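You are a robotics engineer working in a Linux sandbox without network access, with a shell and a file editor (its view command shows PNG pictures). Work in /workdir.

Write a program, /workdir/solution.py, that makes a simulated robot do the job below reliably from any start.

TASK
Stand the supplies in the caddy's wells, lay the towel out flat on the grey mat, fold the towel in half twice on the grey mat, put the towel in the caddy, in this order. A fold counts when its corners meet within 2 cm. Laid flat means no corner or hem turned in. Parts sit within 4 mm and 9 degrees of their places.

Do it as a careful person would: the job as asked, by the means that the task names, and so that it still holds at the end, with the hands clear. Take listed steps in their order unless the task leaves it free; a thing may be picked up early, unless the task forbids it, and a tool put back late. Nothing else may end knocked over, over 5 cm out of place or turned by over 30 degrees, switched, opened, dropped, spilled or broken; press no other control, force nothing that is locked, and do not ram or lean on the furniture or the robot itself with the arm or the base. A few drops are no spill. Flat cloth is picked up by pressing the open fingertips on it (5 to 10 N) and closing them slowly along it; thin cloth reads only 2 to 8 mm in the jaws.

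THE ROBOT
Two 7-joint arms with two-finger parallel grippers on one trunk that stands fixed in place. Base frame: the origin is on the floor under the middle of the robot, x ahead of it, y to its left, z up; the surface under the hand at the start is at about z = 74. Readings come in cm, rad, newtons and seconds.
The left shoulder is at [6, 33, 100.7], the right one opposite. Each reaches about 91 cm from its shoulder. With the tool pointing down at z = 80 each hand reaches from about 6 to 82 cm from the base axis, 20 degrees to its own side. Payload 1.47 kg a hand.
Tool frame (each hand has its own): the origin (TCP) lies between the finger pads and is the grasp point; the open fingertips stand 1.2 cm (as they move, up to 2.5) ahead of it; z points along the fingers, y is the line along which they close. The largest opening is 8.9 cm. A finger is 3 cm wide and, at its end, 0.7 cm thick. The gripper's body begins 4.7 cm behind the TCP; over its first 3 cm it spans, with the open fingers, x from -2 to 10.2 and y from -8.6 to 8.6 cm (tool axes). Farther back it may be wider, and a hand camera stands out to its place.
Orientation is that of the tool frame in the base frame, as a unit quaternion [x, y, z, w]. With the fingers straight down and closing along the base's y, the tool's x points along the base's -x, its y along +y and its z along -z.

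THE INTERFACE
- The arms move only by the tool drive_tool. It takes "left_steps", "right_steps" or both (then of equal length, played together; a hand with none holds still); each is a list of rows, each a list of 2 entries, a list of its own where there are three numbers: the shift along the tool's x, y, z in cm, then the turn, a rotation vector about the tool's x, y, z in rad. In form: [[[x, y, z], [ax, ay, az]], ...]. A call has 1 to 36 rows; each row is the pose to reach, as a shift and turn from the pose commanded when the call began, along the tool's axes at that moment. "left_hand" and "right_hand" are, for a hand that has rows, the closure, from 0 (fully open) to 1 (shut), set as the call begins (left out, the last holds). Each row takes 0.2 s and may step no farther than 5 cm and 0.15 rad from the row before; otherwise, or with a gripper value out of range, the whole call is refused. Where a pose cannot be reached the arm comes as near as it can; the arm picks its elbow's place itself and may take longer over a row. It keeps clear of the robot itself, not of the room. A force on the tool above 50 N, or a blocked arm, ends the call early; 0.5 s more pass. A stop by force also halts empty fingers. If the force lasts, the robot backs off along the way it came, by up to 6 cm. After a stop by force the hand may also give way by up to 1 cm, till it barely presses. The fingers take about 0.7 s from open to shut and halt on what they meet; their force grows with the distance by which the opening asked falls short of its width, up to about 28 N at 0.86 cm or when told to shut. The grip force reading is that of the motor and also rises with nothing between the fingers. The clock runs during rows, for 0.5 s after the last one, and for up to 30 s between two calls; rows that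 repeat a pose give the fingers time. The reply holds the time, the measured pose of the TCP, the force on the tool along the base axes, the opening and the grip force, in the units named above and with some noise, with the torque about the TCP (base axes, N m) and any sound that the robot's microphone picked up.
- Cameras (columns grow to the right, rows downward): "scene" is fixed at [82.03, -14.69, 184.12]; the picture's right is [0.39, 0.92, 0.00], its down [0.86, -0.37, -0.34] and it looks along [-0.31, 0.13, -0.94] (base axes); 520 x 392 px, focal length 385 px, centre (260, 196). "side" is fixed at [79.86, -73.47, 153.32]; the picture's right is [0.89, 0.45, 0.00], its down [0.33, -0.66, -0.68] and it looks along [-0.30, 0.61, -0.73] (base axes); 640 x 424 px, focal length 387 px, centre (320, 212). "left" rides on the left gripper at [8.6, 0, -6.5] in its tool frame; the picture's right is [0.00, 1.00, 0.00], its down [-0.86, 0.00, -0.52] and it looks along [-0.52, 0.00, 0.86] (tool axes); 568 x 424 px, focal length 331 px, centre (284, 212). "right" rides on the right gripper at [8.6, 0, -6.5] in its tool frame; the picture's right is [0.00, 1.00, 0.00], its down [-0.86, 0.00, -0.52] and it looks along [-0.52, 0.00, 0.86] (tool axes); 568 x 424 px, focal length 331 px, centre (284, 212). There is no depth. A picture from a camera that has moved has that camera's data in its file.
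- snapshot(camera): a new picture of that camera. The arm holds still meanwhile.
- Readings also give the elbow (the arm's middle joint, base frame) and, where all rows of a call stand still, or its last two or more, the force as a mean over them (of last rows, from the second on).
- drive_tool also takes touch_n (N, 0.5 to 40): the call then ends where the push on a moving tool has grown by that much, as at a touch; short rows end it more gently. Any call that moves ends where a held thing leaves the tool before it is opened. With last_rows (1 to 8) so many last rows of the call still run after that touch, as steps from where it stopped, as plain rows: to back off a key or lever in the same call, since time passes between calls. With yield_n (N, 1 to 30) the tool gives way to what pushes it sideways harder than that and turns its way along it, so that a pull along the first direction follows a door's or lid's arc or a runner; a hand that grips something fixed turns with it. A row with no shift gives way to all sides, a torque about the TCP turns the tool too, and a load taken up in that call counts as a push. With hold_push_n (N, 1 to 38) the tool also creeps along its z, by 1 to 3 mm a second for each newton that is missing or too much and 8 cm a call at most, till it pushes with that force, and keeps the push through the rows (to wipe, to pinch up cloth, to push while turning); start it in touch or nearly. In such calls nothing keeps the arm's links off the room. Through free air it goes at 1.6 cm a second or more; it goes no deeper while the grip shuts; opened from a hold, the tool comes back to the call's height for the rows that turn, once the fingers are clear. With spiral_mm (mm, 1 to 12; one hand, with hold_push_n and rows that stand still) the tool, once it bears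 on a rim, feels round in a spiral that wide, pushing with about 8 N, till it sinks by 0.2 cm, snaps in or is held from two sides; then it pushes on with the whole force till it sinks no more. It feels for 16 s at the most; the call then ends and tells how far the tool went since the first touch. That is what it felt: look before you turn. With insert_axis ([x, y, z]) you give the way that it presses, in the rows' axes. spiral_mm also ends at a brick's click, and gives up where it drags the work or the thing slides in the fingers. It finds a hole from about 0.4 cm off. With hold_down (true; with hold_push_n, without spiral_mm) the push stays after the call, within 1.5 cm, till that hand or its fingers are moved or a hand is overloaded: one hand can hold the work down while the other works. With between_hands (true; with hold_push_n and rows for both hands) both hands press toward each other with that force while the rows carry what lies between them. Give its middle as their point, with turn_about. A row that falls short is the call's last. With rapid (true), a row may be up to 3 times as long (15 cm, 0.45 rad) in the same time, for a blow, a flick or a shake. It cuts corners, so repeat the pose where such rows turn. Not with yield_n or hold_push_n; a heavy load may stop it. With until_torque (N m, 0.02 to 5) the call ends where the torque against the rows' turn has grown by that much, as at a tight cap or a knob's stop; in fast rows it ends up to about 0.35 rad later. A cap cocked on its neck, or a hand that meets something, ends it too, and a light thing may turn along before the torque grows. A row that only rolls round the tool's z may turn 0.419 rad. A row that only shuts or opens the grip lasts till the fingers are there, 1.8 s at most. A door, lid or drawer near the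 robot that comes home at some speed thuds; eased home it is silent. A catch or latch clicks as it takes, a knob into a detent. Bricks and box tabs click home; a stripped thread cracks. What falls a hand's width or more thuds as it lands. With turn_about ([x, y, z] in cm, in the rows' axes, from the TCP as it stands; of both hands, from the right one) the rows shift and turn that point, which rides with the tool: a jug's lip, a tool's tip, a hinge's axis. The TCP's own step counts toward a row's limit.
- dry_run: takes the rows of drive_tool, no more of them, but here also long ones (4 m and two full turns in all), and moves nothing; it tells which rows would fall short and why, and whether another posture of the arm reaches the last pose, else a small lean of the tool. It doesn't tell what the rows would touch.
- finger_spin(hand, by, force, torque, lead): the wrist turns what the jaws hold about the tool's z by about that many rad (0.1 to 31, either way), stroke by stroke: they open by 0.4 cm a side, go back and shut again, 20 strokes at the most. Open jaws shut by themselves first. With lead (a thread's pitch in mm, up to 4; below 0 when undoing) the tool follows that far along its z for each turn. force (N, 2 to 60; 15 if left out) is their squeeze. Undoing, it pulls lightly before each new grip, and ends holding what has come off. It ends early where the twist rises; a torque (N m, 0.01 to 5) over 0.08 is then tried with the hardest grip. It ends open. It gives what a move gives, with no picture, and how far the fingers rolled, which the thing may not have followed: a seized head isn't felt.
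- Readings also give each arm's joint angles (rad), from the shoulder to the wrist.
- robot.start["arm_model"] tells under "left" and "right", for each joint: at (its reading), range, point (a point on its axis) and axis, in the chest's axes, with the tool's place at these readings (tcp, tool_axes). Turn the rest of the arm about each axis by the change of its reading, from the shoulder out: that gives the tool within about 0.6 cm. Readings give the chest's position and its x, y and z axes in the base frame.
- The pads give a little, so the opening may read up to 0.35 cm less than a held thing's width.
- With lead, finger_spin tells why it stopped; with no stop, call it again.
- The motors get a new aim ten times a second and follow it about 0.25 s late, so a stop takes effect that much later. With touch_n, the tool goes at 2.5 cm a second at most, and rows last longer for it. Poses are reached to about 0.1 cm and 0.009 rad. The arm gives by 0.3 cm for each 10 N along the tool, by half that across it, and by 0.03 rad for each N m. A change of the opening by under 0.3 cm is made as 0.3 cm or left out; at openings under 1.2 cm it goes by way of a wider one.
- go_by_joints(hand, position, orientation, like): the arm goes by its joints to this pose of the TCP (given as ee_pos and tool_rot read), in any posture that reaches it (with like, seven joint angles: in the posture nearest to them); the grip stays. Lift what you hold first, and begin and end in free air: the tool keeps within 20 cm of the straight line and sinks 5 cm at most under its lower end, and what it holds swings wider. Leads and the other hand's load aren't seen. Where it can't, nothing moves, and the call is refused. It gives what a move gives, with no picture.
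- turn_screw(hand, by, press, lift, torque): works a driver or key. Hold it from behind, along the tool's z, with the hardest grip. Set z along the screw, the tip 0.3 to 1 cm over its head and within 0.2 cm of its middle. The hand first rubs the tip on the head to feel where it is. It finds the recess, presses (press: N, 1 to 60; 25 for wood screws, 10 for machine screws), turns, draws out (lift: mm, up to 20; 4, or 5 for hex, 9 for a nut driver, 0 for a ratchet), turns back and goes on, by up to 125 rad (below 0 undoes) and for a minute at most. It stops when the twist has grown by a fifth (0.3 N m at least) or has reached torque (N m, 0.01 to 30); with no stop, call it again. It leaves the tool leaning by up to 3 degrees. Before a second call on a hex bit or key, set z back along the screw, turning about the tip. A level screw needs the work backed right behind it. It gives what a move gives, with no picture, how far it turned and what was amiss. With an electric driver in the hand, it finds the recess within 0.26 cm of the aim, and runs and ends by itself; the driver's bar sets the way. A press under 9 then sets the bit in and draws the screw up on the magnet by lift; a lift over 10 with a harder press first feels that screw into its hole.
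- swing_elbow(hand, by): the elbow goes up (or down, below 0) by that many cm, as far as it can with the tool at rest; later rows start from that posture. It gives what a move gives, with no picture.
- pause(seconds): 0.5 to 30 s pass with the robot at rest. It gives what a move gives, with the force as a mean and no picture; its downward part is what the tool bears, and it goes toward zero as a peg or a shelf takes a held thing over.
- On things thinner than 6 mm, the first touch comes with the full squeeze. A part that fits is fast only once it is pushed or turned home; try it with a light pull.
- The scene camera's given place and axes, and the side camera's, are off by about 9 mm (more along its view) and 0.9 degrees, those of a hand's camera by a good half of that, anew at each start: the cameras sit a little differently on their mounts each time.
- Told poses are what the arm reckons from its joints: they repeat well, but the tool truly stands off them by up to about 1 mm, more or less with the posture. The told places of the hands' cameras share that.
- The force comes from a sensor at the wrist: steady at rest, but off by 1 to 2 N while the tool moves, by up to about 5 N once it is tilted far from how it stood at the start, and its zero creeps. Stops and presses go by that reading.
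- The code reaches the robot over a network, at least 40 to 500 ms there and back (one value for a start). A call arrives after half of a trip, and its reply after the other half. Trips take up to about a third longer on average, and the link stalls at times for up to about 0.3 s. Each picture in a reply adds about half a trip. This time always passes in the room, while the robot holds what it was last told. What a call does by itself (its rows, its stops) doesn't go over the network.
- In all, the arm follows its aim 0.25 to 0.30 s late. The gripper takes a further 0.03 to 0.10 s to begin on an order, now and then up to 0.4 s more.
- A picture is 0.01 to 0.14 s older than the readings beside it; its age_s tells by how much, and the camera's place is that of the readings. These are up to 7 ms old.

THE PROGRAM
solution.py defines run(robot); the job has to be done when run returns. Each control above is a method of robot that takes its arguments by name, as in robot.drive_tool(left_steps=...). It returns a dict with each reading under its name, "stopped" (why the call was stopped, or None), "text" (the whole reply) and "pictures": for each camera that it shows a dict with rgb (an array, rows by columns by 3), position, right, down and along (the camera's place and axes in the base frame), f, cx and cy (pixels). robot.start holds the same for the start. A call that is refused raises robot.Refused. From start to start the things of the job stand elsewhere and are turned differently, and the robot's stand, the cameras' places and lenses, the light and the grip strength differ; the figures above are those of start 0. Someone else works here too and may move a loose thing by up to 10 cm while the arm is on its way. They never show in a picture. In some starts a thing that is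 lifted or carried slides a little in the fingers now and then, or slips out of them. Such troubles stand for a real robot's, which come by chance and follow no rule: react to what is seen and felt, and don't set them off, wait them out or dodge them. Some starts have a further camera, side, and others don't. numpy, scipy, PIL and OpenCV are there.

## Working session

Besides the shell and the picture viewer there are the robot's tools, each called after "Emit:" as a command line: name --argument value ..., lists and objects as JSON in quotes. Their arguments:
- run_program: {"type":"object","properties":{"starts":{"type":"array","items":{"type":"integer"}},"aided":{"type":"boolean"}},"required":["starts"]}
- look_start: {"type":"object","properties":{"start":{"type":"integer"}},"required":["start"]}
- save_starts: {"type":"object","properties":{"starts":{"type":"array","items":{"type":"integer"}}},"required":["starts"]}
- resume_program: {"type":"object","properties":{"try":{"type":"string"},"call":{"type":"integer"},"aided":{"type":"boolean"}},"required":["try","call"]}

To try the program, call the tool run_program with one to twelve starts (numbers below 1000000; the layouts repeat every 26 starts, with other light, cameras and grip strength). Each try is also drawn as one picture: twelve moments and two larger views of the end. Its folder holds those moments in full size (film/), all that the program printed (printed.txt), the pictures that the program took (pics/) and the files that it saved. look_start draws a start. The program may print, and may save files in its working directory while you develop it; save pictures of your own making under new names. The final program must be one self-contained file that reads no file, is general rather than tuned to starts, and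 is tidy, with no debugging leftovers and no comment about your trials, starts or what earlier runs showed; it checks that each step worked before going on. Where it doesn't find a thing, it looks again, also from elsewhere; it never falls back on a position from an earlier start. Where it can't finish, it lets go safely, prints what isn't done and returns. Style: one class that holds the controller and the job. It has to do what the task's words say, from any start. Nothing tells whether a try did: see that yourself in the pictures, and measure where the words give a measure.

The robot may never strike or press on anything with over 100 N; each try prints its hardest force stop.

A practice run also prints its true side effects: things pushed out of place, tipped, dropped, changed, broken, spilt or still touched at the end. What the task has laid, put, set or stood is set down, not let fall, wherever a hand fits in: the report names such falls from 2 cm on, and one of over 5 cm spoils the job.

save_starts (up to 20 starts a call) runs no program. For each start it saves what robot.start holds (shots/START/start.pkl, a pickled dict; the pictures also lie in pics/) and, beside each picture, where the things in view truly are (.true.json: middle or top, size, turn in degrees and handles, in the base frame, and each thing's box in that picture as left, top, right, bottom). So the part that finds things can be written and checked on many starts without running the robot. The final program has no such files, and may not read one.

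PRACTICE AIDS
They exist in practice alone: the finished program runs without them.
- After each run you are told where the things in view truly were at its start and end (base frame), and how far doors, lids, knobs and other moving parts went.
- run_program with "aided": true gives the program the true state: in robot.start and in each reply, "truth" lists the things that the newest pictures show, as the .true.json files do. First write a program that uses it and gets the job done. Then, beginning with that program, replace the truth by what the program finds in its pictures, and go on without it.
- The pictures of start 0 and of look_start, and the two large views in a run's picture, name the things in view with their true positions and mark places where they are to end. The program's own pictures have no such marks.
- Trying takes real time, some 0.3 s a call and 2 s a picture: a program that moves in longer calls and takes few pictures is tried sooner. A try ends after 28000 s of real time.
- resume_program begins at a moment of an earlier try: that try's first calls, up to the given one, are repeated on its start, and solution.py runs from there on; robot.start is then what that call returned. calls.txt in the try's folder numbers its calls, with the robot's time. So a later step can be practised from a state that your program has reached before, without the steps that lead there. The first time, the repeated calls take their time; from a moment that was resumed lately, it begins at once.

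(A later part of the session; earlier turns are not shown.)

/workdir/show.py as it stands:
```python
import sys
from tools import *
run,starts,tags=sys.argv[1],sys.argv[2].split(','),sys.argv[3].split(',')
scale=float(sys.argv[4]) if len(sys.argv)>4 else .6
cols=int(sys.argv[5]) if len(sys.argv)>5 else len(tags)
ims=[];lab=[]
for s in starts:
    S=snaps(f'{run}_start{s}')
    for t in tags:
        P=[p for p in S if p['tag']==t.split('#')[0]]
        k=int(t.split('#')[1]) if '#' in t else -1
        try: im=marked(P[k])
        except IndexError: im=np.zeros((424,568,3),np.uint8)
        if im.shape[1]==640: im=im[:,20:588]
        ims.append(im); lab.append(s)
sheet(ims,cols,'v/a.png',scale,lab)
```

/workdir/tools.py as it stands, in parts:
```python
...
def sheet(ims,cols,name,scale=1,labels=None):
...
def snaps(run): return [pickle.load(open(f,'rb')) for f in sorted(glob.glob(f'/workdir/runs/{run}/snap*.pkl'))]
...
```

Emit:
run_program --starts '[0,2,6,13,14,17,19,22,23,25]' --aided true

```text
start 0: the program ran to its end; ended at 162 s after 116 calls; force stops 0; side effects: none; picture: runs/013_start0/film.png
truly, at the start (base frame, cm): receiver battery middle [64.0, 25.1, 76.8], turned 75.0 degrees; shaft oiler middle [28.4, 35.4, 78.1], turned 17.0 degrees; spares case middle [64.1, 32.2, 76.3], turned 20.0 degrees; grease pot middle [38.4, 31.7, 76.3], turned -125.0 degrees; cell tester middle [39.4, 38.0, 77.2], turned 135.0 degrees; towel middle [72.2, 8.9, 76.3], its own corners [[72.8, 16.6, 74.3], [65.0, 8.6, 74.4], [67.0, -4.0, 74.5], [77.6, 17.6, 76.1]], 23% lying open; grey mat top [49.0, -24.2, 74.0], turned 90.0 degrees; caddy top [39.5, 10.4, 74.4], turned 90.0 degrees; pond caddy middle [39.5, 13.8, 75.5], turned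 -90.0 degrees; knurled nut middle [33.5, 51.0, 74.9], turned -90.0 degrees; scrap tray middle [50.5, 51.0, 75.5], turned -90.0 degrees; chipped propeller middle [33.5, 58.0, 75.3], turned -90.0 degrees
truly, at the end (base frame, cm): receiver battery middle [29.5, 24.1, 77.2], turned 90.0 degrees; shaft oiler middle [34.4, 24.2, 78.5], turned 11.0 degrees; spares case middle [39.5, 24.1, 76.7], turned -90.0 degrees; grease pot middle [44.4, 24.1, 76.7], turned -48.0 degrees; cell tester middle [49.5, 24.1, 77.6], turned 90.0 degrees; towel middle [72.2, 8.9, 76.3], its own corners [[72.8, 16.6, 74.3], [65.0, 8.6, 74.4], [67.0, -4.0, 74.5], [77.6, 17.6, 76.1]], 23% lying open; grey mat top [49.0, -24.2, 74.0], turned 90.0 degrees; caddy top [39.5, 10.2, 74.4], turned 90.0 degrees; pond caddy middle [39.5, 13.6, 75.5], turned -90.0 degrees; scrap tray middle [50.5, 51.0, 75.5], turned -90.0 degrees; knurled nut middle [33.5, 51.0, 74.9], turned -90.0 degrees; teal t-shirt middle [47.6, -58.3, 76.6], its own corners (two of the hem, then the upper outer ends) [[42.4, -68.5, 74.2], [40.8, -51.2, 74.7], [46.5, -54.2, 74.1], [47.2, -62.8, 74.1]], the middle of its top edge [48.9, -51.3, 75.1], 22% lying open; chipped propeller middle [33.5, 58.0, 75.3], turned -90.0 degrees
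spares l 2.2 0.0 1.67 0.02 [0.1 0.  0.4] -90.0 0
cell t l 1.32 0.0 0.0 None [0.1 0.  0.4] 90.0 0
receiv l 2.99 0.0 1.75 0.01 [0.  0.  0.4] 90.0 0
MOVED grease pot [5.5 2.7]
grease l 3.85 0.0 -0.01 None [-0.1   0.    0.35] -48.0 0
shaft  l 2.55 0.0 0.0 None [-0.1  0.1  0.4] 11.0 0

start 2: the program ran to its end; ended at 259 s after 116 calls; force stops 0; side effects: none; picture: runs/013_start2/film.png
truly, at the start (base frame, cm): receiver battery middle [76.0, 39.2, 76.8], turned -83.0 degrees; shaft oiler middle [67.6, 34.7, 78.1], turned -96.0 degrees; spares case middle [47.7, 38.1, 76.3], turned -75.0 degrees; grease pot middle [33.8, 40.3, 76.3], turned 155.0 degrees; cell tester middle [57.7, 42.8, 77.2], turned 2.0 degrees; towel middle [73.2, 16.3, 76.4], its own corners [[77.3, 22.8, 74.3], [66.5, 19.3, 74.4], [63.7, 6.1, 74.5], [80.6, 22.1, 76.0]], 22% lying open; grey mat top [54.0, -19.2, 74.0], turned 90.0 degrees; caddy top [44.5, 15.4, 74.4], turned 90.0 degrees; knurled nut middle [38.5, 56.0, 74.9], turned -90.0 degrees; pond caddy middle [44.5, 18.8, 75.5], turned -90.0 degrees; chipped propeller middle [38.5, 63.0, 75.3], turned -90.0 degrees; scrap tray middle [55.5, 56.0, 75.5], turned -90.0 degrees; knurled nut middle [38.5, 70.0, 74.9], turned -90.0 degrees
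truly, at the end (base frame, cm): receiver battery middle [79.2, 45.6, 75.5], turned 161.0 degrees; shaft oiler middle [39.5, 29.1, 78.5], turned -98.0 degrees; spares case middle [44.6, 28.9, 76.7], turned -91.0 degrees; grease pot middle [49.5, 28.8, 76.7], turned 139.0 degrees; cell tester middle [54.5, 28.7, 77.6], turned -91.0 degrees; towel middle [73.2, 16.3, 76.4], its own corners [[77.3, 22.8, 74.3], [66.5, 19.3, 74.4], [63.7, 6.1, 74.5], [80.6, 22.1, 76.0]], 22% lying open; grey mat top [54.0, -19.2, 74.0], turned 90.0 degrees; caddy top [44.3, 15.1, 74.4], turned 89.0 degrees; pond caddy middle [44.3, 18.5, 75.5], turned -91.0 degrees; scrap tray middle [55.5, 56.0, 75.5], turned -90.0 degrees; knurled nut middle [38.5, 56.0, 74.9], turned -90.0 degrees; teal t-shirt middle [52.6, -53.3, 76.6], its own corners (two of the hem, then the upper outer ends) [[47.4, -63.5, 74.2], [45.8, -46.2, 74.7], [51.5, -49.2, 74.1], [52.2, -57.8, 74.1]], the middle of its top edge [53.9, -46.3, 75.1], 22% lying open; chipped propeller middle [38.5, 63.0, 75.3], turned -90.0 degrees
spares l 2.2 0.0 1.76 0.0 [0.1 0.  0.4] -91.0 0
cell t l 1.33 0.0 1.33 1.28 [ 0.  -0.1  0.4] -90.0 0
receiv l 3.0 0.0 -0.42 None [44.7 16.5 -1.3] 161.0 90
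grease l 3.84 0.0 1.58 -0.03 [ 0.   -0.1   0.35] 139.0 0
shaft  l 2.55 0.0 1.59 0.01 [0.  0.  0.4] -98.0 0

start 6: the program ran to its end; ended at 140 s after 112 calls; force stops 2, the hardest at 56 N; side effects: none; picture: runs/013_start6/film.png
truly, at the start (base frame, cm): receiver battery middle [61.1, 63.7, 76.8], turned 93.0 degrees; shaft oiler middle [29.2, 62.3, 78.1], turned 75.0 degrees; spares case middle [67.1, 55.6, 76.3], turned 89.0 degrees; grease pot middle [47.3, 63.9, 76.3], turned 146.0 degrees; cell tester middle [24.2, 64.7, 77.2], turned 109.0 degrees; towel middle [64.2, 38.4, 76.3], its own corners [[65.7, 46.1, 74.3], [57.0, 38.9, 74.4], [58.0, 26.4, 74.4], [70.5, 46.6, 76.8]], 23% lying open; grey mat top [49.0, 5.8, 74.0], turned 90.0 degrees; caddy top [39.5, 40.4, 74.4], turned 90.0 degrees; teal t-shirt middle [47.6, -28.2, 76.6], its own corners (two of the hem, then the upper outer ends) [[42.5, -38.5, 74.2], [40.8, -21.2, 74.7], [46.5, -24.1, 74.1], [47.2, -32.8, 74.1]], the middle of its top edge [48.9, -21.3, 75.1], 22% lying open; knurled nut middle [33.5, 81.0, 74.9], turned -90.0 degrees; chipped propeller middle [33.5, 88.0, 75.3], turned -90.0 degrees
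truly, at the end (base frame, cm): receiver battery middle [29.5, 54.1, 77.2], turned 90.0 degrees; shaft oiler middle [34.6, 54.1, 78.5], turned -17.0 degrees; spares case middle [39.5, 54.1, 76.7], turned 90.0 degrees; grease pot middle [44.5, 54.1, 76.7], turned 109.0 degrees; cell tester middle [49.5, 54.2, 77.6], turned 90.0 degrees; towel middle [64.2, 38.4, 76.3], its own corners [[65.7, 46.1, 74.3], [57.0, 38.9, 74.4], [58.0, 26.4, 74.4], [70.5, 46.6, 76.8]], 23% lying open; grey mat top [49.0, 5.8, 74.0], turned 90.0 degrees; caddy top [39.5, 40.3, 74.4], turned 90.0 degrees; pond caddy middle [39.5, 43.7, 75.5], turned -90.0 degrees; scrap tray middle [50.5, 81.0, 75.5], turned -90.0 degrees; knurled nut middle [33.5, 81.0, 74.9], turned -90.0 degrees; folded teal t-shirt middle [45.0, -54.7, 77.1], turned -89.0 degrees; teal t-shirt middle [47.6, -28.2, 76.6], its own corners (two of the hem, then the upper outer ends) [[42.5, -38.5, 74.2], [40.8, -21.2, 74.7], [46.5, -24.1, 74.1], [47.2, -32.8, 74.1]], the middle of its top edge [48.9, -21.3, 75.1], 22% lying open; chipped propeller middle [33.5, 88.0, 75.3], turned -90.0 degrees; folded teal t-shirt middle [46.0, -54.3, 75.0], turned -91.0 degrees
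spares l 2.19 0.0 0.01 None [0.  0.1 0.4] 90.0 0
cell t l 1.32 0.0 0.0 None [0.  0.1 0.4] 90.0 0
receiv l 3.0 0.0 0.03 None [0.  0.  0.4] 90.0 0
grease l 3.87 0.0 0.03 None [0.   0.   0.35] 109.0 0
shaft  l 2.55 0.0 0.01 None [0.1 0.  0.4] -17.0 0

start 13: the program ran to its end; ended at 140 s after 113 calls; force stops 5, the hardest at 70 N; side effects: none; picture: runs/013_start13/film.png
truly, at the start (base frame, cm): receiver battery middle [73.6, 62.5, 76.8], turned -60.0 degrees; shaft oiler middle [46.2, 71.8, 78.1], turned 27.0 degrees; spares case middle [64.6, 73.1, 76.3], turned -6.0 degrees; grease pot middle [30.2, 72.4, 76.3], turned 103.0 degrees; cell tester middle [59.6, 66.3, 77.2], turned -99.0 degrees; towel middle [71.0, 46.9, 76.4], its own corners [[73.5, 54.3, 74.3], [63.8, 48.2, 74.4], [63.7, 35.4, 74.4], [78.1, 54.2, 76.5]], 23% lying open; grey mat top [49.0, 15.8, 74.0], turned 90.0 degrees; caddy top [39.5, 50.4, 74.4], turned 90.0 degrees; teal t-shirt middle [47.6, -18.2, 76.6], its own corners (two of the hem, then the upper outer ends) [[42.5, -28.5, 74.2], [40.8, -11.2, 74.7], [46.5, -14.1, 74.1], [47.2, -22.8, 74.1]], the middle of its top edge [48.9, -11.3, 75.1], 22% lying open; knurled nut middle [33.5, 91.0, 74.9], turned -90.0 degrees; pond caddy middle [39.5, 53.8, 75.5], turned -90.0 degrees
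truly, at the end (base frame, cm): receiver battery middle [29.6, 64.1, 77.2], turned -90.0 degrees; shaft oiler middle [34.5, 64.1, 78.5], turned -52.0 degrees; spares case middle [39.6, 64.1, 76.7], turned 90.0 degrees; grease pot middle [44.6, 64.1, 76.7], turned 17.0 degrees; cell tester middle [49.6, 64.1, 77.6], turned -90.0 degrees; towel middle [71.0, 46.9, 76.4], its own corners [[73.5, 54.3, 74.3], [63.8, 48.2, 74.4], [63.7, 35.4, 74.4], [78.1, 54.2, 76.5]], 23% lying open; grey mat top [49.0, 15.8, 74.0], turned 90.0 degrees; caddy top [39.5, 50.2, 74.4], turned 90.0 degrees; pond caddy middle [39.6, 53.6, 75.5], turned -90.0 degrees; knurled nut middle [33.5, 91.0, 74.9], turned -90.0 degrees; scrap tray middle [50.5, 91.0, 75.5], turned -90.0 degrees; chipped propeller middle [33.5, 98.0, 75.3], turned -90.0 degrees
spares l 2.2 0.03 1.79 -0.0 [0.1 0.  0.4] 90.0 0
cell t l 1.28 0.0 0.02 None [0.1 0.  0.4] -90.0 0
receiv l 2.99 0.14 -0.01 None [0.1 0.  0.4] -90.0 0
grease l 3.89 0.0 0.0 None [0.1  0.   0.35] 17.0 0
shaft  l 2.55 0.0 0.01 None [0.  0.  0.4] -52.0 0

start 14: the program ran to its end; ended at 199 s after 113 calls; force stops 0; side effects: none; picture: runs/013_start14/film.png
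truly, at the start (base frame, cm): receiver battery middle [39.9, 29.8, 76.8], turned 80.0 degrees; shaft oiler middle [34.3, 27.9, 78.1], turned -37.0 degrees; spares case middle [63.1, 26.0, 76.3], turned 52.0 degrees; grease pot middle [54.1, 27.1, 76.3], turned 168.0 degrees; cell tester middle [73.8, 23.0, 77.2], turned -68.0 degrees; towel middle [66.8, 7.4, 76.4], its own corners [[68.0, 14.7, 74.3], [59.5, 7.6, 74.4], [60.8, -5.1, 74.4], [72.8, 15.9, 76.4]], 23% lying open; grey mat top [54.0, -29.2, 74.0], turned 90.0 degrees; caddy top [44.5, 5.4, 74.4], turned 90.0 degrees; pond caddy middle [44.5, 8.8, 75.5], turned -90.0 degrees; knurled nut middle [38.5, 46.0, 74.9], turned -90.0 degrees; chipped propeller middle [38.5, 53.0, 75.3], turned -90.0 degrees; scrap tray middle [55.5, 46.0, 75.5], turned -90.0 degrees
truly, at the end (base frame, cm): receiver battery middle [34.5, 19.2, 77.2], turned 90.0 degrees; shaft oiler middle [39.6, 19.1, 78.5], turned 51.0 degrees; spares case middle [44.6, 19.2, 76.7], turned -90.0 degrees; grease pot middle [49.5, 19.1, 76.7], turned -104.0 degrees; cell tester middle [54.5, 19.1, 77.6], turned -90.0 degrees; towel middle [66.8, 7.4, 76.4], its own corners [[68.0, 14.7, 74.3], [59.5, 7.6, 74.4], [60.8, -5.1, 74.4], [72.8, 15.9, 76.4]], 23% lying open; grey mat top [54.0, -29.2, 74.0], turned 90.0 degrees; caddy top [44.5, 5.3, 74.4], turned 90.0 degrees; pond caddy middle [44.5, 8.7, 75.5], turned -90.0 degrees; scrap tray middle [55.5, 46.0, 75.5], turned -90.0 degrees; knurled nut middle [38.5, 46.0, 74.9], turned -90.0 degrees; chipped propeller middle [38.5, 53.0, 75.3], turned -90.0 degrees; teal t-shirt middle [52.6, -63.3, 76.6], its own corners (two of the hem, then the upper outer ends) [[47.4, -73.5, 74.2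], [45.8, -56.2, 74.7], [51.5, -59.2, 74.1], [52.2, -67.8, 74.1]], the middle of its top edge [53.9, -56.3, 75.1], 22% lying open
spares l 2.2 0.0 1.61 0.01 [0.1 0.1 0.4] -90.0 0
cell t l 1.33 0.0 0.0 None [0.  0.  0.4] -90.0 0
receiv l 3.0 0.0 0.0 None [0.  0.1 0.4] 90.0 0
grease l 3.87 0.0 0.01 None [0.   0.   0.35] -104.0 0
shaft  l 2.56 0.0 0.0 None [0.1 0.  0.4] 51.0 0

start 17: the program ran to its end; ended at 159 s after 110 calls; force stops 0; side effects: none; picture: runs/013_start17/film.png
truly, at the start (base frame, cm): receiver battery middle [34.8, 77.3, 76.8], turned -58.0 degrees; shaft oiler middle [25.4, 77.6, 78.1], turned 58.0 degrees; spares case middle [27.4, 84.1, 76.3], turned -122.0 degrees; grease pot middle [44.6, 78.5, 76.3], turned 81.0 degrees; cell tester middle [76.6, 65.1, 77.2], turned -142.0 degrees; towel middle [71.1, 51.2, 76.3], its own corners [[68.9, 59.3, 74.3], [64.1, 48.9, 74.4], [70.7, 37.2, 74.4], [74.1, 61.2, 76.2]], 23% lying open; grey mat top [49.0, 20.8, 74.0], turned 90.0 degrees; caddy top [39.5, 55.4, 74.4], turned 90.0 degrees; teal t-shirt middle [47.6, -13.2, 76.6], its own corners (two of the hem, then the upper outer ends) [[42.5, -23.5, 74.2], [40.8, -6.2, 74.7], [46.5, -9.1, 74.1], [47.2, -17.8, 74.1]], the middle of its top edge [48.9, -6.3, 75.1], 22% lying open
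truly, at the end (base frame, cm): receiver battery middle [29.5, 69.1, 77.2], turned -90.0 degrees; shaft oiler middle [34.4, 69.2, 78.5], turned -8.0 degrees; spares case middle [39.4, 69.1, 76.7], turned -90.0 degrees; grease pot middle [44.5, 69.1, 76.7], turned 31.0 degrees; cell tester middle [49.5, 69.1, 77.6], turned -89.0 degrees; towel middle [71.1, 51.2, 76.3], its own corners [[68.9, 59.3, 74.3], [64.1, 48.9, 74.4], [70.7, 37.2, 74.4], [74.1, 61.2, 76.2]], 23% lying open; grey mat top [49.0, 20.8, 74.0], turned 90.0 degrees; caddy top [39.5, 55.3, 74.4], turned 90.0 degrees; pond caddy middle [39.5, 58.7, 75.5], turned -90.0 degrees; teal t-shirt middle [47.6, -13.2, 76.6], its own corners (two of the hem, then the upper outer ends) [[42.5, -23.5, 74.2], [40.8, -6.2, 74.7], [46.5, -9.1, 74.1], [47.2, -17.8, 74.1]], the middle of its top edge [48.9, -6.3, 75.1], 22% lying open; knurled nut middle [33.5, 96.0, 74.9], turned -90.0 degrees; scrap tray middle [50.5, 96.0, 75.5], turned -90.0 degrees; chipped propeller middle [33.5, 103.0, 75.3], turned -90.0 degrees
spares l 2.2 0.0 0.01 None [-0.1  0.   0.4] -90.0 0
cell t l 1.33 0.31 0.49 None [0.  0.1 0.4] -90.0 0
receiv l 3.0 0.0 -0.01 None [0.  0.  0.4] -90.0 0
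grease l 3.84 0.0 0.0 None [0.   0.   0.35] 31.0 0
shaft  l 2.55 0.0 -0.01 None [-0.1  0.1  0.4] -8.0 0

start 19: the program ran to its end; ended at 225 s after 116 calls; force stops 0; side effects: none; picture: runs/013_start19/film.png
truly, at the start (base frame, cm): receiver battery middle [59.4, 35.5, 76.8], turned -166.0 degrees; shaft oiler middle [41.0, 34.2, 78.1], turned 165.0 degrees; spares case middle [75.3, 26.6, 76.3], turned -15.0 degrees; grease pot middle [51.6, 32.5, 76.3], turned -21.0 degrees; cell tester middle [56.1, 16.9, 77.2], turned -120.0 degrees; towel middle [69.9, 5.3, 76.3], its own corners [[73.1, 12.3, 74.3], [62.9, 7.3, 74.4], [60.9, -5.5, 74.6], [77.8, 11.7, 75.7]], 23% lying open; grey mat top [49.0, -24.2, 74.0], turned 90.0 degrees; caddy top [39.5, 10.4, 74.4], turned 90.0 degrees; pond caddy middle [39.5, 13.8, 75.5], turned -90.0 degrees; knurled nut middle [33.5, 51.0, 74.9], turned -90.0 degrees; scrap tray middle [50.5, 51.0, 75.5], turned -90.0 degrees
truly, at the end (base frame, cm): receiver battery middle [29.6, 24.1, 77.2], turned 179.0 degrees; shaft oiler middle [34.6, 24.1, 78.5], turned 163.0 degrees; spares case middle [39.6, 23.9, 76.7], turned -91.0 degrees; grease pot middle [44.6, 23.8, 76.7], turned -100.0 degrees; cell tester middle [49.6, 23.7, 77.6], turned 89.0 degrees; towel middle [69.9, 5.3, 76.3], its own corners [[73.1, 12.3, 74.3], [62.9, 7.3, 74.4], [60.9, -5.5, 74.6], [77.8, 11.7, 75.7]], 23% lying open; grey mat top [49.0, -24.2, 74.0], turned 90.0 degrees; caddy top [39.3, 10.0, 74.4], turned 89.0 degrees; pond caddy middle [39.3, 13.4, 75.5], turned -91.0 degrees; scrap tray middle [50.5, 51.0, 75.5], turned -90.0 degrees; knurled nut middle [33.5, 51.0, 74.9], turned -90.0 degrees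; teal t-shirt middle [47.6, -58.2, 76.6], its own corners (two of the hem, then the upper outer ends) [[42.5, -68.5, 74.2], [40.8, -51.2, 74.7], [46.5, -54.1, 74.1], [47.2, -62.8, 74.1]], the middle of its top edge [48.9, -51.3, 75.1], 22% lying open; chipped propeller middle [33.5, 58.0, 75.3], turned -90.0 degrees
spares l 2.18 0.0 1.7 0.01 [0.1 0.1 0.4] -90.0 0
cell t l 1.33 0.0 0.01 None [0.1 0.1 0.4] 90.0 0
receiv l 3.0 0.0 1.61 0.0 [0.1 0.  0.4] 180.0 0
grease l 3.85 0.0 1.6 -0.01 [0.2  0.   0.35] -99.0 0
shaft  l 2.55 0.0 1.71 -0.03 [0.1 0.  0.4] 163.0 0

start 22: the program ran to its end; ended at 170 s after 113 calls; force stops 0; side effects: none; picture: runs/013_start22/film.png
truly, at the start (base frame, cm): receiver battery middle [33.6, 33.2, 76.8], turned 32.0 degrees; shaft oiler middle [69.3, 35.7, 78.1], turned -105.0 degrees; spares case middle [49.3, 33.9, 76.3], turned 65.0 degrees; grease pot middle [58.5, 32.1, 76.3], turned 2.0 degrees; cell tester middle [58.8, 40.4, 77.2], turned -43.0 degrees; towel middle [63.5, 6.7, 76.3], its own corners [[64.8, 13.8, 74.3], [56.3, 6.9, 74.4], [57.4, -6.1, 74.7], [69.3, 15.5, 76.4]], 23% lying open; grey mat top [49.0, -24.2, 74.0], turned 90.0 degrees; caddy top [39.5, 10.4, 74.4], turned 90.0 degrees; scrap tray middle [50.5, 51.0, 75.5], turned -90.0 degrees; pond caddy middle [39.5, 13.8, 75.5], turned -90.0 degrees; knurled nut middle [33.5, 51.0, 74.9], turned -90.0 degrees; chipped propeller middle [33.5, 58.0, 75.3], turned -90.0 degrees
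truly, at the end (base frame, cm): receiver battery middle [29.5, 24.2, 77.2], turned 0.0 degrees; shaft oiler middle [34.5, 24.1, 78.5], turned -103.0 degrees; spares case middle [39.5, 24.2, 76.7], turned -91.0 degrees; grease pot middle [44.6, 24.1, 76.7], turned 7.0 degrees; cell tester middle [49.5, 24.1, 77.6], turned -90.0 degrees; towel middle [63.5, 6.7, 76.3], its own corners [[64.8, 13.8, 74.3], [56.3, 6.9, 74.4], [57.4, -6.1, 74.7], [69.3, 15.5, 76.4]], 23% lying open; grey mat top [49.0, -24.2, 74.0], turned 90.0 degrees; caddy top [39.5, 10.2, 74.4], turned 90.0 degrees; pond caddy middle [39.5, 13.6, 75.5], turned -90.0 degrees; scrap tray middle [50.5, 51.0, 75.5], turned -90.0 degrees; knurled nut middle [33.5, 51.0, 74.9], turned -90.0 degrees; teal t-shirt middle [47.6, -58.3, 76.6], its own corners (two of the hem, then the upper outer ends) [[42.4, -68.5, 74.2], [40.8, -51.2, 74.7], [46.5, -54.2, 74.1], [47.2, -62.8, 74.1]], the middle of its top edge [48.9, -51.3, 75.1], 22% lying open; chipped propeller middle [33.5, 58.0, 75.3], turned -90.0 degrees
spares l 2.2 0.0 1.68 -0.04 [0.  0.1 0.4] -91.0 0
cell t l 1.33 0.0 0.1 None [0.  0.  0.4] -90.0 0
receiv l 3.0 0.0 0.02 None [0.  0.1 0.4] 0.0 0
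grease l 3.87 0.0 0.01 None [0.1  0.   0.35] 7.0 0
shaft  l 2.56 0.0 -0.01 None [0.  0.  0.4] -103.0 0

start 23: the program ran to its end; ended at 203 s after 116 calls; force stops 0; side effects: none; picture: runs/013_start23/film.png
truly, at the start (base frame, cm): receiver battery middle [59.0, 27.3, 76.8], turned 50.0 degrees; shaft oiler middle [32.4, 28.6, 78.1], turned -119.0 degrees; spares case middle [64.8, 36.2, 76.3], turned 104.0 degrees; grease pot middle [71.7, 21.0, 76.3], turned -38.0 degrees; cell tester middle [49.4, 31.0, 77.2], turned 136.0 degrees; towel middle [70.1, 3.5, 76.3], its own corners [[71.5, 11.1, 74.3], [63.5, 4.0, 74.3], [64.6, -9.9, 74.6], [76.4, 11.8, 76.8]], 23% lying open; grey mat top [54.0, -29.2, 74.0], turned 90.0 degrees; caddy top [44.5, 5.4, 74.4], turned 90.0 degrees; pond caddy middle [44.5, 8.8, 75.5], turned -90.0 degrees; spinner nut middle [38.5, 66.0, 75.2], turned -90.0 degrees; knurled nut middle [38.5, 60.0, 74.9], turned -90.0 degrees; chipped propeller middle [38.5, 53.0, 75.3], turned -90.0 degrees; propeller nozzle middle [41.5, 79.0, 75.8], turned -90.0 degrees; knurled nut middle [38.5, 46.0, 74.9], turned -90.0 degrees
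truly, at the end (base frame, cm): receiver battery middle [34.6, 19.2, 77.2], turned 89.0 degrees; shaft oiler middle [39.5, 19.1, 78.5], turned -108.0 degrees; spares case middle [44.6, 19.0, 76.7], turned 89.0 degrees; grease pot middle [49.6, 19.0, 76.7], turned -28.0 degrees; cell tester middle [54.6, 18.9, 77.6], turned 89.0 degrees; towel middle [70.1, 3.5, 76.3], its own corners [[71.5, 11.1, 74.3], [63.5, 4.0, 74.3], [64.6, -9.9, 74.6], [76.4, 11.8, 76.8]], 23% lying open; grey mat top [54.0, -29.2, 74.0], turned 90.0 degrees; caddy top [44.3, 5.2, 74.4], turned 89.0 degrees; pond caddy middle [44.4, 8.6, 75.5], turned -91.0 degrees; scrap tray middle [55.5, 46.0, 75.5], turned -90.0 degrees; knurled nut middle [38.5, 46.0, 74.9], turned -90.0 degrees; chipped propeller middle [38.5, 53.0, 75.3], turned -90.0 degrees; teal t-shirt middle [52.6, -63.2, 76.6], its own corners (two of the hem, then the upper outer ends) [[47.5, -73.5, 74.2], [45.8, -56.2, 74.7], [51.5, -59.1, 74.1], [52.2, -67.8, 74.1]], the middle of its top edge [53.9, -56.3, 75.1], 22% lying open
spares l 2.21 0.0 1.72 -0.05 [-0.1 -0.1  0.4] 89.0 0
cell t l 1.32 0.0 1.73 0.01 [0.  0.1 0.4] 90.0 0
receiv l 3.0 0.0 1.75 -0.03 [-0.1  0.3  0.4] 90.0 0
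grease l 3.84 0.0 -0.0 None [0.   0.1  0.35] -27.0 0
shaft  l 2.55 0.0 1.61 0.0 [0.  0.  0.4] -108.0 0

start 25: the program ran to its end; ended at 206 s after 119 calls; force stops 0; side effects: none; picture: runs/013_start25/film.png
truly, at the start (base frame, cm): receiver battery middle [48.6, 0.6, 76.8], turned 14.0 degrees; shaft oiler middle [37.5, 3.7, 78.1], turned -2.0 degrees; spares case middle [66.7, -1.1, 76.3], turned 2.0 degrees; grease pot middle [79.6, -7.2, 76.3], turned -75.0 degrees; cell tester middle [33.1, -1.5, 77.2], turned -175.0 degrees; towel middle [73.2, -25.7, 76.4], its own corners [[74.4, -18.1, 74.3], [66.1, -25.5, 74.4], [66.8, -38.0, 74.5], [79.1, -17.0, 76.7]], 23% lying open; grey mat top [54.0, -59.2, 74.0], turned 90.0 degrees; caddy top [44.5, -24.6, 74.4], turned 90.0 degrees; propeller nozzle middle [41.5, 49.0, 75.8], turned -90.0 degrees; spinner nut middle [38.5, 36.0, 75.2], turned -90.0 degrees; knurled nut middle [38.5, 30.0, 74.9], turned -90.0 degrees; pond caddy middle [44.5, -21.2, 75.5], turned -90.0 degrees; chipped propeller middle [38.5, 23.0, 75.3], turned -90.0 degrees
truly, at the end (base frame, cm): receiver battery middle [34.4, -9.4, 77.4], turned 90.0 degrees; shaft oiler middle [39.5, -10.4, 78.5], turned 41.0 degrees; spares case middle [44.5, -10.4, 76.7], turned -90.0 degrees; grease pot middle [49.5, -10.3, 76.7], turned -94.0 degrees; cell tester middle [54.5, -10.4, 77.6], turned 90.0 degrees; towel middle [73.2, -25.7, 76.4], its own corners [[74.4, -18.1, 74.3], [66.1, -25.5, 74.4], [66.8, -38.0, 74.5], [79.1, -17.0, 76.7]], 23% lying open; grey mat top [54.0, -59.2, 74.0], turned 90.0 degrees; caddy top [44.4, -24.2, 74.4], turned 90.0 degrees; pond caddy middle [44.4, -20.8, 75.5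], turned -90.0 degrees; knurled nut middle [38.5, 16.0, 74.9], turned -90.0 degrees; scrap tray middle [55.5, 16.0, 75.5], turned -90.0 degrees; chipped propeller middle [38.5, 23.0, 75.3], turned -90.0 degrees
spares l 2.19 0.0 1.78 0.0 [-0.1  0.3  0.4] -90.0 0
cell t l 1.32 0.0 1.8 0.02 [0.2 0.5 0.4] 90.0 0
receiv l 3.0 0.0 1.81 1.79 [0.  1.6 0.6] 90.0 55
grease r 3.84 0.32 1.82 0.02 [0.   0.5  0.35] -94.0 0
shaft  l 2.55 0.0 1.83 0.02 [0.  0.5 0.4] 41.0 0
```

```bash
cd /workdir; grep -n -B2 -A2 -i "SHORT\|force" runs/013_start13/log.txt | grep -v SNAP | cut -c1-260 | head -40; echo; grep -n "TRUE\|SHORT" runs/013_start2/log.txt | cut -c1-300; echo; sed -n '/receiver/,+12p' runs/013_start2/log.txt | head -12| cut -c1-220; grep -h -A3 "hold left o=None" runs/013_start2/log.txt | cut -c1-400 | head -20
```

```text
6-move right n=18 t=15.5 [35.75 41.09 99.29  4.33  0.21  0.62] err [ 0.95 -0.55 -0.78 -0.02] F [ 11.5  -5.8 -12.6] open 8.87 [-1.55 -0.77  2.5   1.2   0.71  0.68 -0.37] 
8:move right n=18 t=18.1 [37.45 41.66 97.99  5.16  0.09  0.63] err [ 3.72 -2.18  8.45 -1.08] F [ 0.5  1.3 -0.2] open 8.87 [-1.78 -0.81  2.75  1.06  0.65  0.75 -1.21] stopped in row 10 (left hand): the force on the tool passed its limit at 55 N (the readings ar
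9:SHORT t: 18.1 | left_ee_pos: [30.48, 42.14, 108.65] | left_tool_rot: [0.99, 0.139, -0.002, 0.001] | left_ft_force: [-0.7, -0.6, -1.7] | left_ft_torque: [0.02, 0.04, -0.06] | left_opening: 8.35 | left_grip_force: 0.0 | left_joint angles: [-0.323, -0.731, -0.0
11:move right n=22 t=19.6 [36.89 33.22 98.28  4.86  0.16  0.41] err [ 4.89 75.22 -8.72  2.05] F [-0.2  0.3  3.1] open 8.87 [-1.55 -0.65  2.47  1.31  0.55  0.9  -0.87] stopped in row 5 (left hand): the force on the tool passed its limit at 70 N (the readings ar
12:SHORT t: 19.6 | left_ee_pos: [30.39, 39.8, 109.12] | left_tool_rot: [0.995, 0.1, -0.003, -0.004] | left_ft_force: [-0.7, -0.4, -0.3] | left_ft_torque: [0.09, -0.03, 0.01] | left_opening: 8.87 | left_grip_force: 0.4 | left_joint angles: [-0.288, -0.754, 0.01
13:move left n=12 t=21.3 [ 33.75  42.34 103.26   2.76  -0.01  -0.02] err [-6.49 -8.25  6.25  0.96] F [ 0.9 -0.3  0.1] open 8.87 [-0.13 -0.63 -0.15  2.33 -0.07  1.45 -0.63] stopped in row 6 (right hand): the force on the tool passed its limit at 68 N (the readi
14:SHORT t: 21.3 | left_ee_pos: [33.78, 42.38, 105.71] | left_tool_rot: [0.981, -0.192, -0.004, 0.01] | left_ft_force: [0.9, -0.3, 0.1] | left_ft_torque: [0.02, 0.07, 0.0] | left_opening: 8.87 | left_grip_force: 0.1 | left_joint angles: [-0.133, -0.634, -0.148
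16:move left n=8 t=22.5 [ 34.73  43.1  102.48   2.87  -0.03  -0.01] err [ -9.36 -13.55  -0.17  -0.83] F [ 0.4 -0.5 -0.2] open 8.87 [-0.16 -0.57 -0.14  2.31 -0.07  1.43 -0.54] stopped in row 3 (left hand): the force on the tool passed its limit at 58 N (the rea
17:SHORT t: 22.5 | left_ee_pos: [34.8, 43.13, 104.93] | left_tool_rot: [0.991, -0.136, -0.014, 0.009] | left_ft_force: [0.4, -0.5, -0.2] | left_ft_torque: [0.05, 0.05, -0.01] | left_opening: 8.87 | left_grip_force: 0.0 | left_joint angles: [-0.159, -0.574, -0.
19:move left n=21 t=24.2 [ 34.83  43.09 100.16   3.25  -0.02  -0.01] err [ -3.2  -11.92   6.91  -2.35] F [-3.3 -2.   0.5] open 8.93 [-0.24 -0.58 -0.07  2.39 -0.04  1.35 -0.18] stopped in row 5 (right hand): the force on the tool passed its limit at 64 N (the r
20:SHORT t: 24.2 | left_ee_pos: [34.88, 43.1, 102.61] | left_tool_rot: [0.999, 0.053, -0.01, 0.002] | left_ft_force: [-3.3, -2.0, 0.5] | left_ft_torque: [0.04, 0.08, -0.22] | left_opening: 8.93 | left_grip_force: 0.8 | left_joint angles: [-0.239, -0.581, -0.07
22-move left n=9 t=26.7 [ 37.66  79.77 106.99   4.13  -0.01  -0.  ] err [-0.93  0.11 -0.36  0.03] F [0.3 0.1 0.8] open 8.87 [-0.64  0.38 -0.46  1.22  0.16  1.59 -0.08] 
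--
40-TRUE rim {'name': 'spares case', 'centre': [39.5, 64.1, 79.8], 'size': [5.0, 2.2, 4.6], 'yaw': 90.0, 'tilt': 0, 'foot_top_z': [77.5, 82.1]} [39.51 64.29 79.78  4.72 -0.    0.03]
41-move left n=1 t=43.8 [39.49 64.13 79.11  4.7  -0.01  0.04] err [-0.02 -0.05  0.02 -0.01] F [ 0.2  0.  -0.2] open 2.2 [-0.3   0.21 -0.44  2.3   0.09  0.64  0.77] 
42:move left n=10 t=45.1 [39.5  64.1  78.48  4.72 -0.    0.03] err [-0.02 -0.08  2.29  0.  ] F [ 0.3  0.1 -0.2] open 2.2 [-0.3   0.22 -0.43  2.3   0.12  0.62  0.75] stopped in row 4 (left hand): the force on the tool changed by as much as was asked; the comman
43:SHORT t: 45.1 | left_ee_pos: [39.5, 64.02, 80.93] | left_tool_rot: [0.706, 0.708, 0.012, -0.012] | left_ft_force: [0.3, 0.1, -0.2] | left_ft_torque: [-0.03, 0.07, -0.01] | left_opening: 2.2 | left_grip_force: 27.8 | left_joint angles: [-0.305, 0.22, -0.433,
44-hold left o=None t=49.1 [39.58 64.26 76.69] F [0.  0.  0.6] open 2.2 stopped in row 2 (left hand): it sank and bears again, or is held from two sides; the commanded pose is now the measured one
45-t: 49.1
46-left_ee_pos: [39.59, 64.18, 79.14]
47-left_tool_rot: [0.708, 0.706, 0.01, -0.013]
48:left_ft_force: [0.0, 0.0, 0.6]
49:left_mean force: [-0.54, -0.53, 4.42]
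50-left_ft_torque: [-0.07, 0.02, -0.01]
51-left_opening: 2.2
52:left_grip_force: 27.7
53-left_joint angles: [-0.316, 0.271, -0.417, 2.302, 0.148, 0.576, 0.726]
54-left_elbow: [17.2, 38.89, 127.6]
55-right_ee_pos: [38.52, 32.99, 94.93]
56-right_tool_rot: [0.706, 0.699, 0.108, -0.035]
57:right_ft_force: [0.0, 0.0, 0.0]
58:right_mean force: [-0.15, -0.05, -0.19]
59-right_ft_torque: [0.01, -0.01, 0.0]
60-right_opening: 8.87
61:right_grip_force: 0.1
62-right_joint angles: [-1.726, -0
63-hold left o=3.4000000000000004 t=50.3 [39.58 64.26 76.68] F [ 0.  -0.1  0. ] open 3.39 
--
80-TRUE rim {'name': 'cell tester', 'centre': [49.5, 64.2, 80.6], 'size': [4.0, 1.3, 6.4], 'yaw': -90.0, 'tilt': 0, 'foot_top_z': [77.4, 83.8]} [49.47 64.12 80.48  4.71  0.    0.  ]
81-move left n=1 t=65.9 [49.57 64.06 79.91  4.71  0.    0.  ] err [0.02 0.02 0.01 0.  ] F [-0.1 -0.1 -0.2] open 1.28 [-0.26  0.43 -0.39  1.96  0.22  0.8   0.8 ] 

30:TRUE held {'name': 'spares case', 'centre': [47.7, 38.1, 86.3], 'size': [5.0, 2.2, 4.6], 'yaw': -75.0, 'tilt': 0, 'foot_top_z': [84.0, 88.6]} [47.68 38.12 86.23  1.83  0.    0.  ]
35:TRUE rim {'name': 'spares case', 'centre': [44.5, 29.1, 79.7], 'size': [5.0, 2.2, 4.6], 'yaw': -90.0, 'tilt': 0, 'foot_top_z': [77.4, 82.0]} [44.52 29.13 79.72  1.57  0.01  0.  ]
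38:SHORT t: 71.3 | left_ee_pos: [44.51, 29.06, 80.87] | left_tool_rot: [0.708, -0.706, -0.001, 0.002] | left_ft_force: [-0.3, 0.6, 0.5] | left_ft_torque: [-0.02, -0.02, -0.01] | left_opening: 2.2 | left_grip_force: 27.6 | left_joint angles: [0.07, 0.021, 0.031, 2.536, 0.002, 0.588, -1.47] | left_elb
70:TRUE held {'name': 'cell tester', 'centre': [57.8, 42.7, 87.2], 'size': [4.0, 1.3, 6.4], 'yaw': 2.0, 'tilt': 0, 'foot_top_z': [84.0, 90.4]} [57.56 42.79 87.2   3.18  0.   -0.  ]
75:TRUE rim {'name': 'cell tester', 'centre': [54.5, 29.0, 79.4], 'size': [4.0, 1.3, 6.4], 'yaw': -90.0, 'tilt': 1, 'foot_top_z': [76.1, 82.6]} [54.51 29.15 80.64  1.57 -0.   -0.  ]
78:SHORT t: 117.6 | left_ee_pos: [54.45, 29.18, 81.4] | left_tool_rot: [-0.707, 0.707, -0.002, -0.001] | left_ft_force: [-0.3, -0.2, 0.0] | left_ft_torque: [0.04, 0.0, 0.0] | left_opening: 1.29 | left_grip_force: 27.4 | left_joint angles: [-0.045, 0.279, 0.126, 2.169, -0.049, 0.693, -1.459] | left_e
109:SHORT t: 153.3 | left_ee_pos: [75.91, 39.29, 89.37] | left_tool_rot: [0.998, 0.061, 0.026, -0.002] | left_ft_force: [-0.1, -0.2, -0.2] | left_ft_torque: [0.01, -0.01, 0.0] | left_opening: 0.0 | left_grip_force: 22.0 | left_joint angles: [-0.03, 0.904, -0.119, 0.923, 0.096, 1.265, -0.005] | left_
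111:TRUE held {'name': 'receiver battery', 'centre': [79.2, 45.6, 75.5], 'size': [3.0, 3.0, 5.6], 'yaw': 161.0, 'tilt': 90, 'foot_top_z': [74.0, 77.0]} [76.04 39.31 86.92  3.26  0.05  0.01]
116:TRUE rim {'name': 'receiver battery', 'centre': [79.2, 45.6, 75.5], 'size': [3.0, 3.0, 5.6], 'yaw': 161.0, 'tilt': 90, 'foot_top_z': [74.0, 77.0]} [34.57 29.16 80.31  3.14 -0.   -0.  ]
131:TRUE held {'name': 'grease pot', 'centre': [33.8, 40.3, 86.4], 'size': [3.9, 3.9, 4.7], 'yaw': 154.0, 'tilt': 0, 'foot_top_z': [84.0, 88.7]} [33.94 40.33 86.74  3.39  0.01 -0.  ]
136:TRUE rim {'name': 'grease pot', 'centre': [49.5, 29.0, 79.8], 'size': [3.9, 3.9, 4.7], 'yaw': 140.0, 'tilt': 0, 'foot_top_z': [77.4, 82.1]} [49.64 29.06 80.14  3.14  0.01 -0.  ]
139:SHORT t: 188.8 | left_ee_pos: [49.58, 29.07, 81.16] | left_tool_rot: [1.0, 0.0, 0.003, 0.001] | left_ft_force: [-0.2, 0.1, -0.1] | left_ft_torque: [0.03, 0.02, -0.01] | left_opening: 3.84 | left_grip_force: 28.1 | left_joint angles: [0.157, 0.15, -0.068, 2.361, 0.019, 0.625, 0.077] | left_elbow:
171:TRUE held {'name': 'shaft oiler', 'centre': [67.7, 34.7, 88.1], 'size': [2.6, 2.6, 8.2], 'yaw': -96.0, 'tilt': 0, 'foot_top_z': [84.0, 92.2]} [67.59 34.72 86.86  3.17  0.    0.  ]
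176:TRUE rim {'name': 'shaft oiler', 'centre': [39.5, 29.1, 81.5], 'size': [2.6, 2.6, 8.2], 'yaw': -97.0, 'tilt': 0, 'foot_top_z': [77.4, 85.6]} [39.43 29.09 80.26  3.15  0.   -0.  ]
179:SHORT t: 233.6 | left_ee_pos: [39.48, 29.08, 81.26] | left_tool_rot: [1.0, -0.002, 0.0, -0.003] | left_ft_force: [0.5, -0.1, -0.5] | left_ft_torque: [0.01, 0.09, 0.0] | left_opening: 2.55 | left_grip_force: 27.8 | left_joint angles: [0.141, -0.145, -0.024, 2.71, -0.017, 0.576, 0.129] | left_elbo

TRUE held {'name': 'receiver battery', 'centre': [79.2, 45.6, 75.5], 'size': [3.0, 3.0, 5.6], 'yaw': 161.0, 'tilt': 90, 'foot_top_z': [74.0, 77.0]} [76.04 39.31 86.92  3.26  0.05  0.01]
move left n=13 t=157.3 [34.51 29.14 87.28  3.14  0.   -0.  ] err [-0.02 -0.03 -0.02 -0.  ] F [0.  0.2 0.2] open 0.0 [ 0.16 -0.56 -0.02  2.76 -0.02  0.94  0.14] 
SNAP 24 left above wall=222 {'top_z': 82.4, 'own_corners': [[77.3, 22.8, 74.3], [66.5, 19.3, 74.4], [63.7, 6.1, 74.5], [80.6, 22.1, 76.0]], 'lies_open': 0.22}
move left n=2 t=159.2 [34.57 29.16 80.31  3.14 -0.   -0.  ] err [ 0.04 -0.02  0.01  0.  ] F [ 0.1 -0.2 -0.1] open 0.0 [ 0.15 -0.37 -0.03  2.86 -0.01  0.66  0.14] 
SNAP 25 left rim wall=225 {'top_z': 82.4, 'own_corners': [[77.3, 22.8, 74.3], [66.5, 19.3, 74.4], [63.7, 6.1, 74.5], [80.6, 22.1, 76.0]], 'lies_open': 0.22}
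TRUE rim {'name': 'receiver battery', 'centre': [79.2, 45.6, 75.5], 'size': [3.0, 3.0, 5.6], 'yaw': 161.0, 'tilt': 90, 'foot_top_z': [74.0, 77.0]} [34.57 29.16 80.31  3.14 -0.   -0.  ]
move left n=1 t=160.9 [34.5  29.22 79.7   3.14  0.    0.01] err [-0.03  0.05  0.   -0.  ] F [ 0.  -0.2  0.2] open 0.0 [ 0.15 -0.35 -0.02  2.87 -0.02  0.63  0.15] 
move left n=10 t=163.8 [34.56 29.21 76.88  3.14  0.    0.01] err [ 0.03  0.04  0.08 -0.  ] F [-0.3  0.   0. ] open 0.0 [ 0.15 -0.24 -0.02  2.89 -0.02  0.5   0.15] 
hold left o=4.2 t=165.5 [34.49 29.21 76.79] F [ 0.1 -0.1  0.1] open 4.14 
move left n=6 t=167.6 [34.52 29.19 88.88  3.15  0.01  0.01] err [ 0.03 -0.02  0.09 -0.  ] F [ 0.1 -0.1  0.1] open 4.14 [ 0.15 -0.59 -0.01  2.74 -0.02  0.99  0.15] 
SNAP 26 left placed wall=235 {'top_z': 82.4, 'own_corners': [[77.3, 22.8, 74.3], [66.5, 19.3, 74.4], [63.7, 6.1, 74.5], [80.6, 22.1, 76.0]], 'lies_open': 0.22}
move left n=1 t=169.2 [34.54 29.27 88.93  3.15  0.01  0.01] err [ 0.02  0.08 -0.07  0.  ] F [0.3 0.  0.1] open 4.14 [ 0.15 -0.59 -0.01  2.73 -0.02  0.99  0.15] 
hold left o=None t=90.1 [44.68 29.12 76.66] F [-1.   0.2  7.7] open 2.2 
t: 90.1
left_ee_pos: [44.67, 29.11, 79.11]
left_tool_rot: [-0.703, 0.711, 0.0, 0.002]
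--
hold left o=None t=135.1 [54.45 29.16 78.9 ] F [-1.1 -1.4  6.9] open 1.29 
t: 135.1
left_ee_pos: [54.44, 29.19, 81.35]
left_tool_rot: [0.708, -0.706, 0.007, 0.003]
--
hold left o=None t=207.3 [49.59 29.01 77.1 ] F [-0.6 -0.2  6.6] open 3.84 
t: 207.3
left_ee_pos: [49.58, 29.02, 79.55]
left_tool_rot: [1.0, -0.011, 0.003, 0.001]
--
hold left o=None t=252.1 [39.52 29.12 77.23] F [-1.6 -3.5  7.2] open 2.55 
t: 252.1
left_ee_pos: [39.51, 29.13, 79.68]
left_tool_rot: [1.0, -0.005, 0.002, 0.002]
```

```bash
cd /workdir; python3 show.py 013 0,2 "hover#0,near#0,held#0,above#0,rim#0,placed#0" .55 6; cp v/a.png v/b.png; python3 - <<'E'
from tools import *
S=snaps('013_start2'); P=[p for p in S if p['tag'] in('hover','near','held','above','rim','placed')]
sheet([p['pic']['rgb'] for p in P],6,'v/a.png',.55)
E
```

```text
(no output)
```

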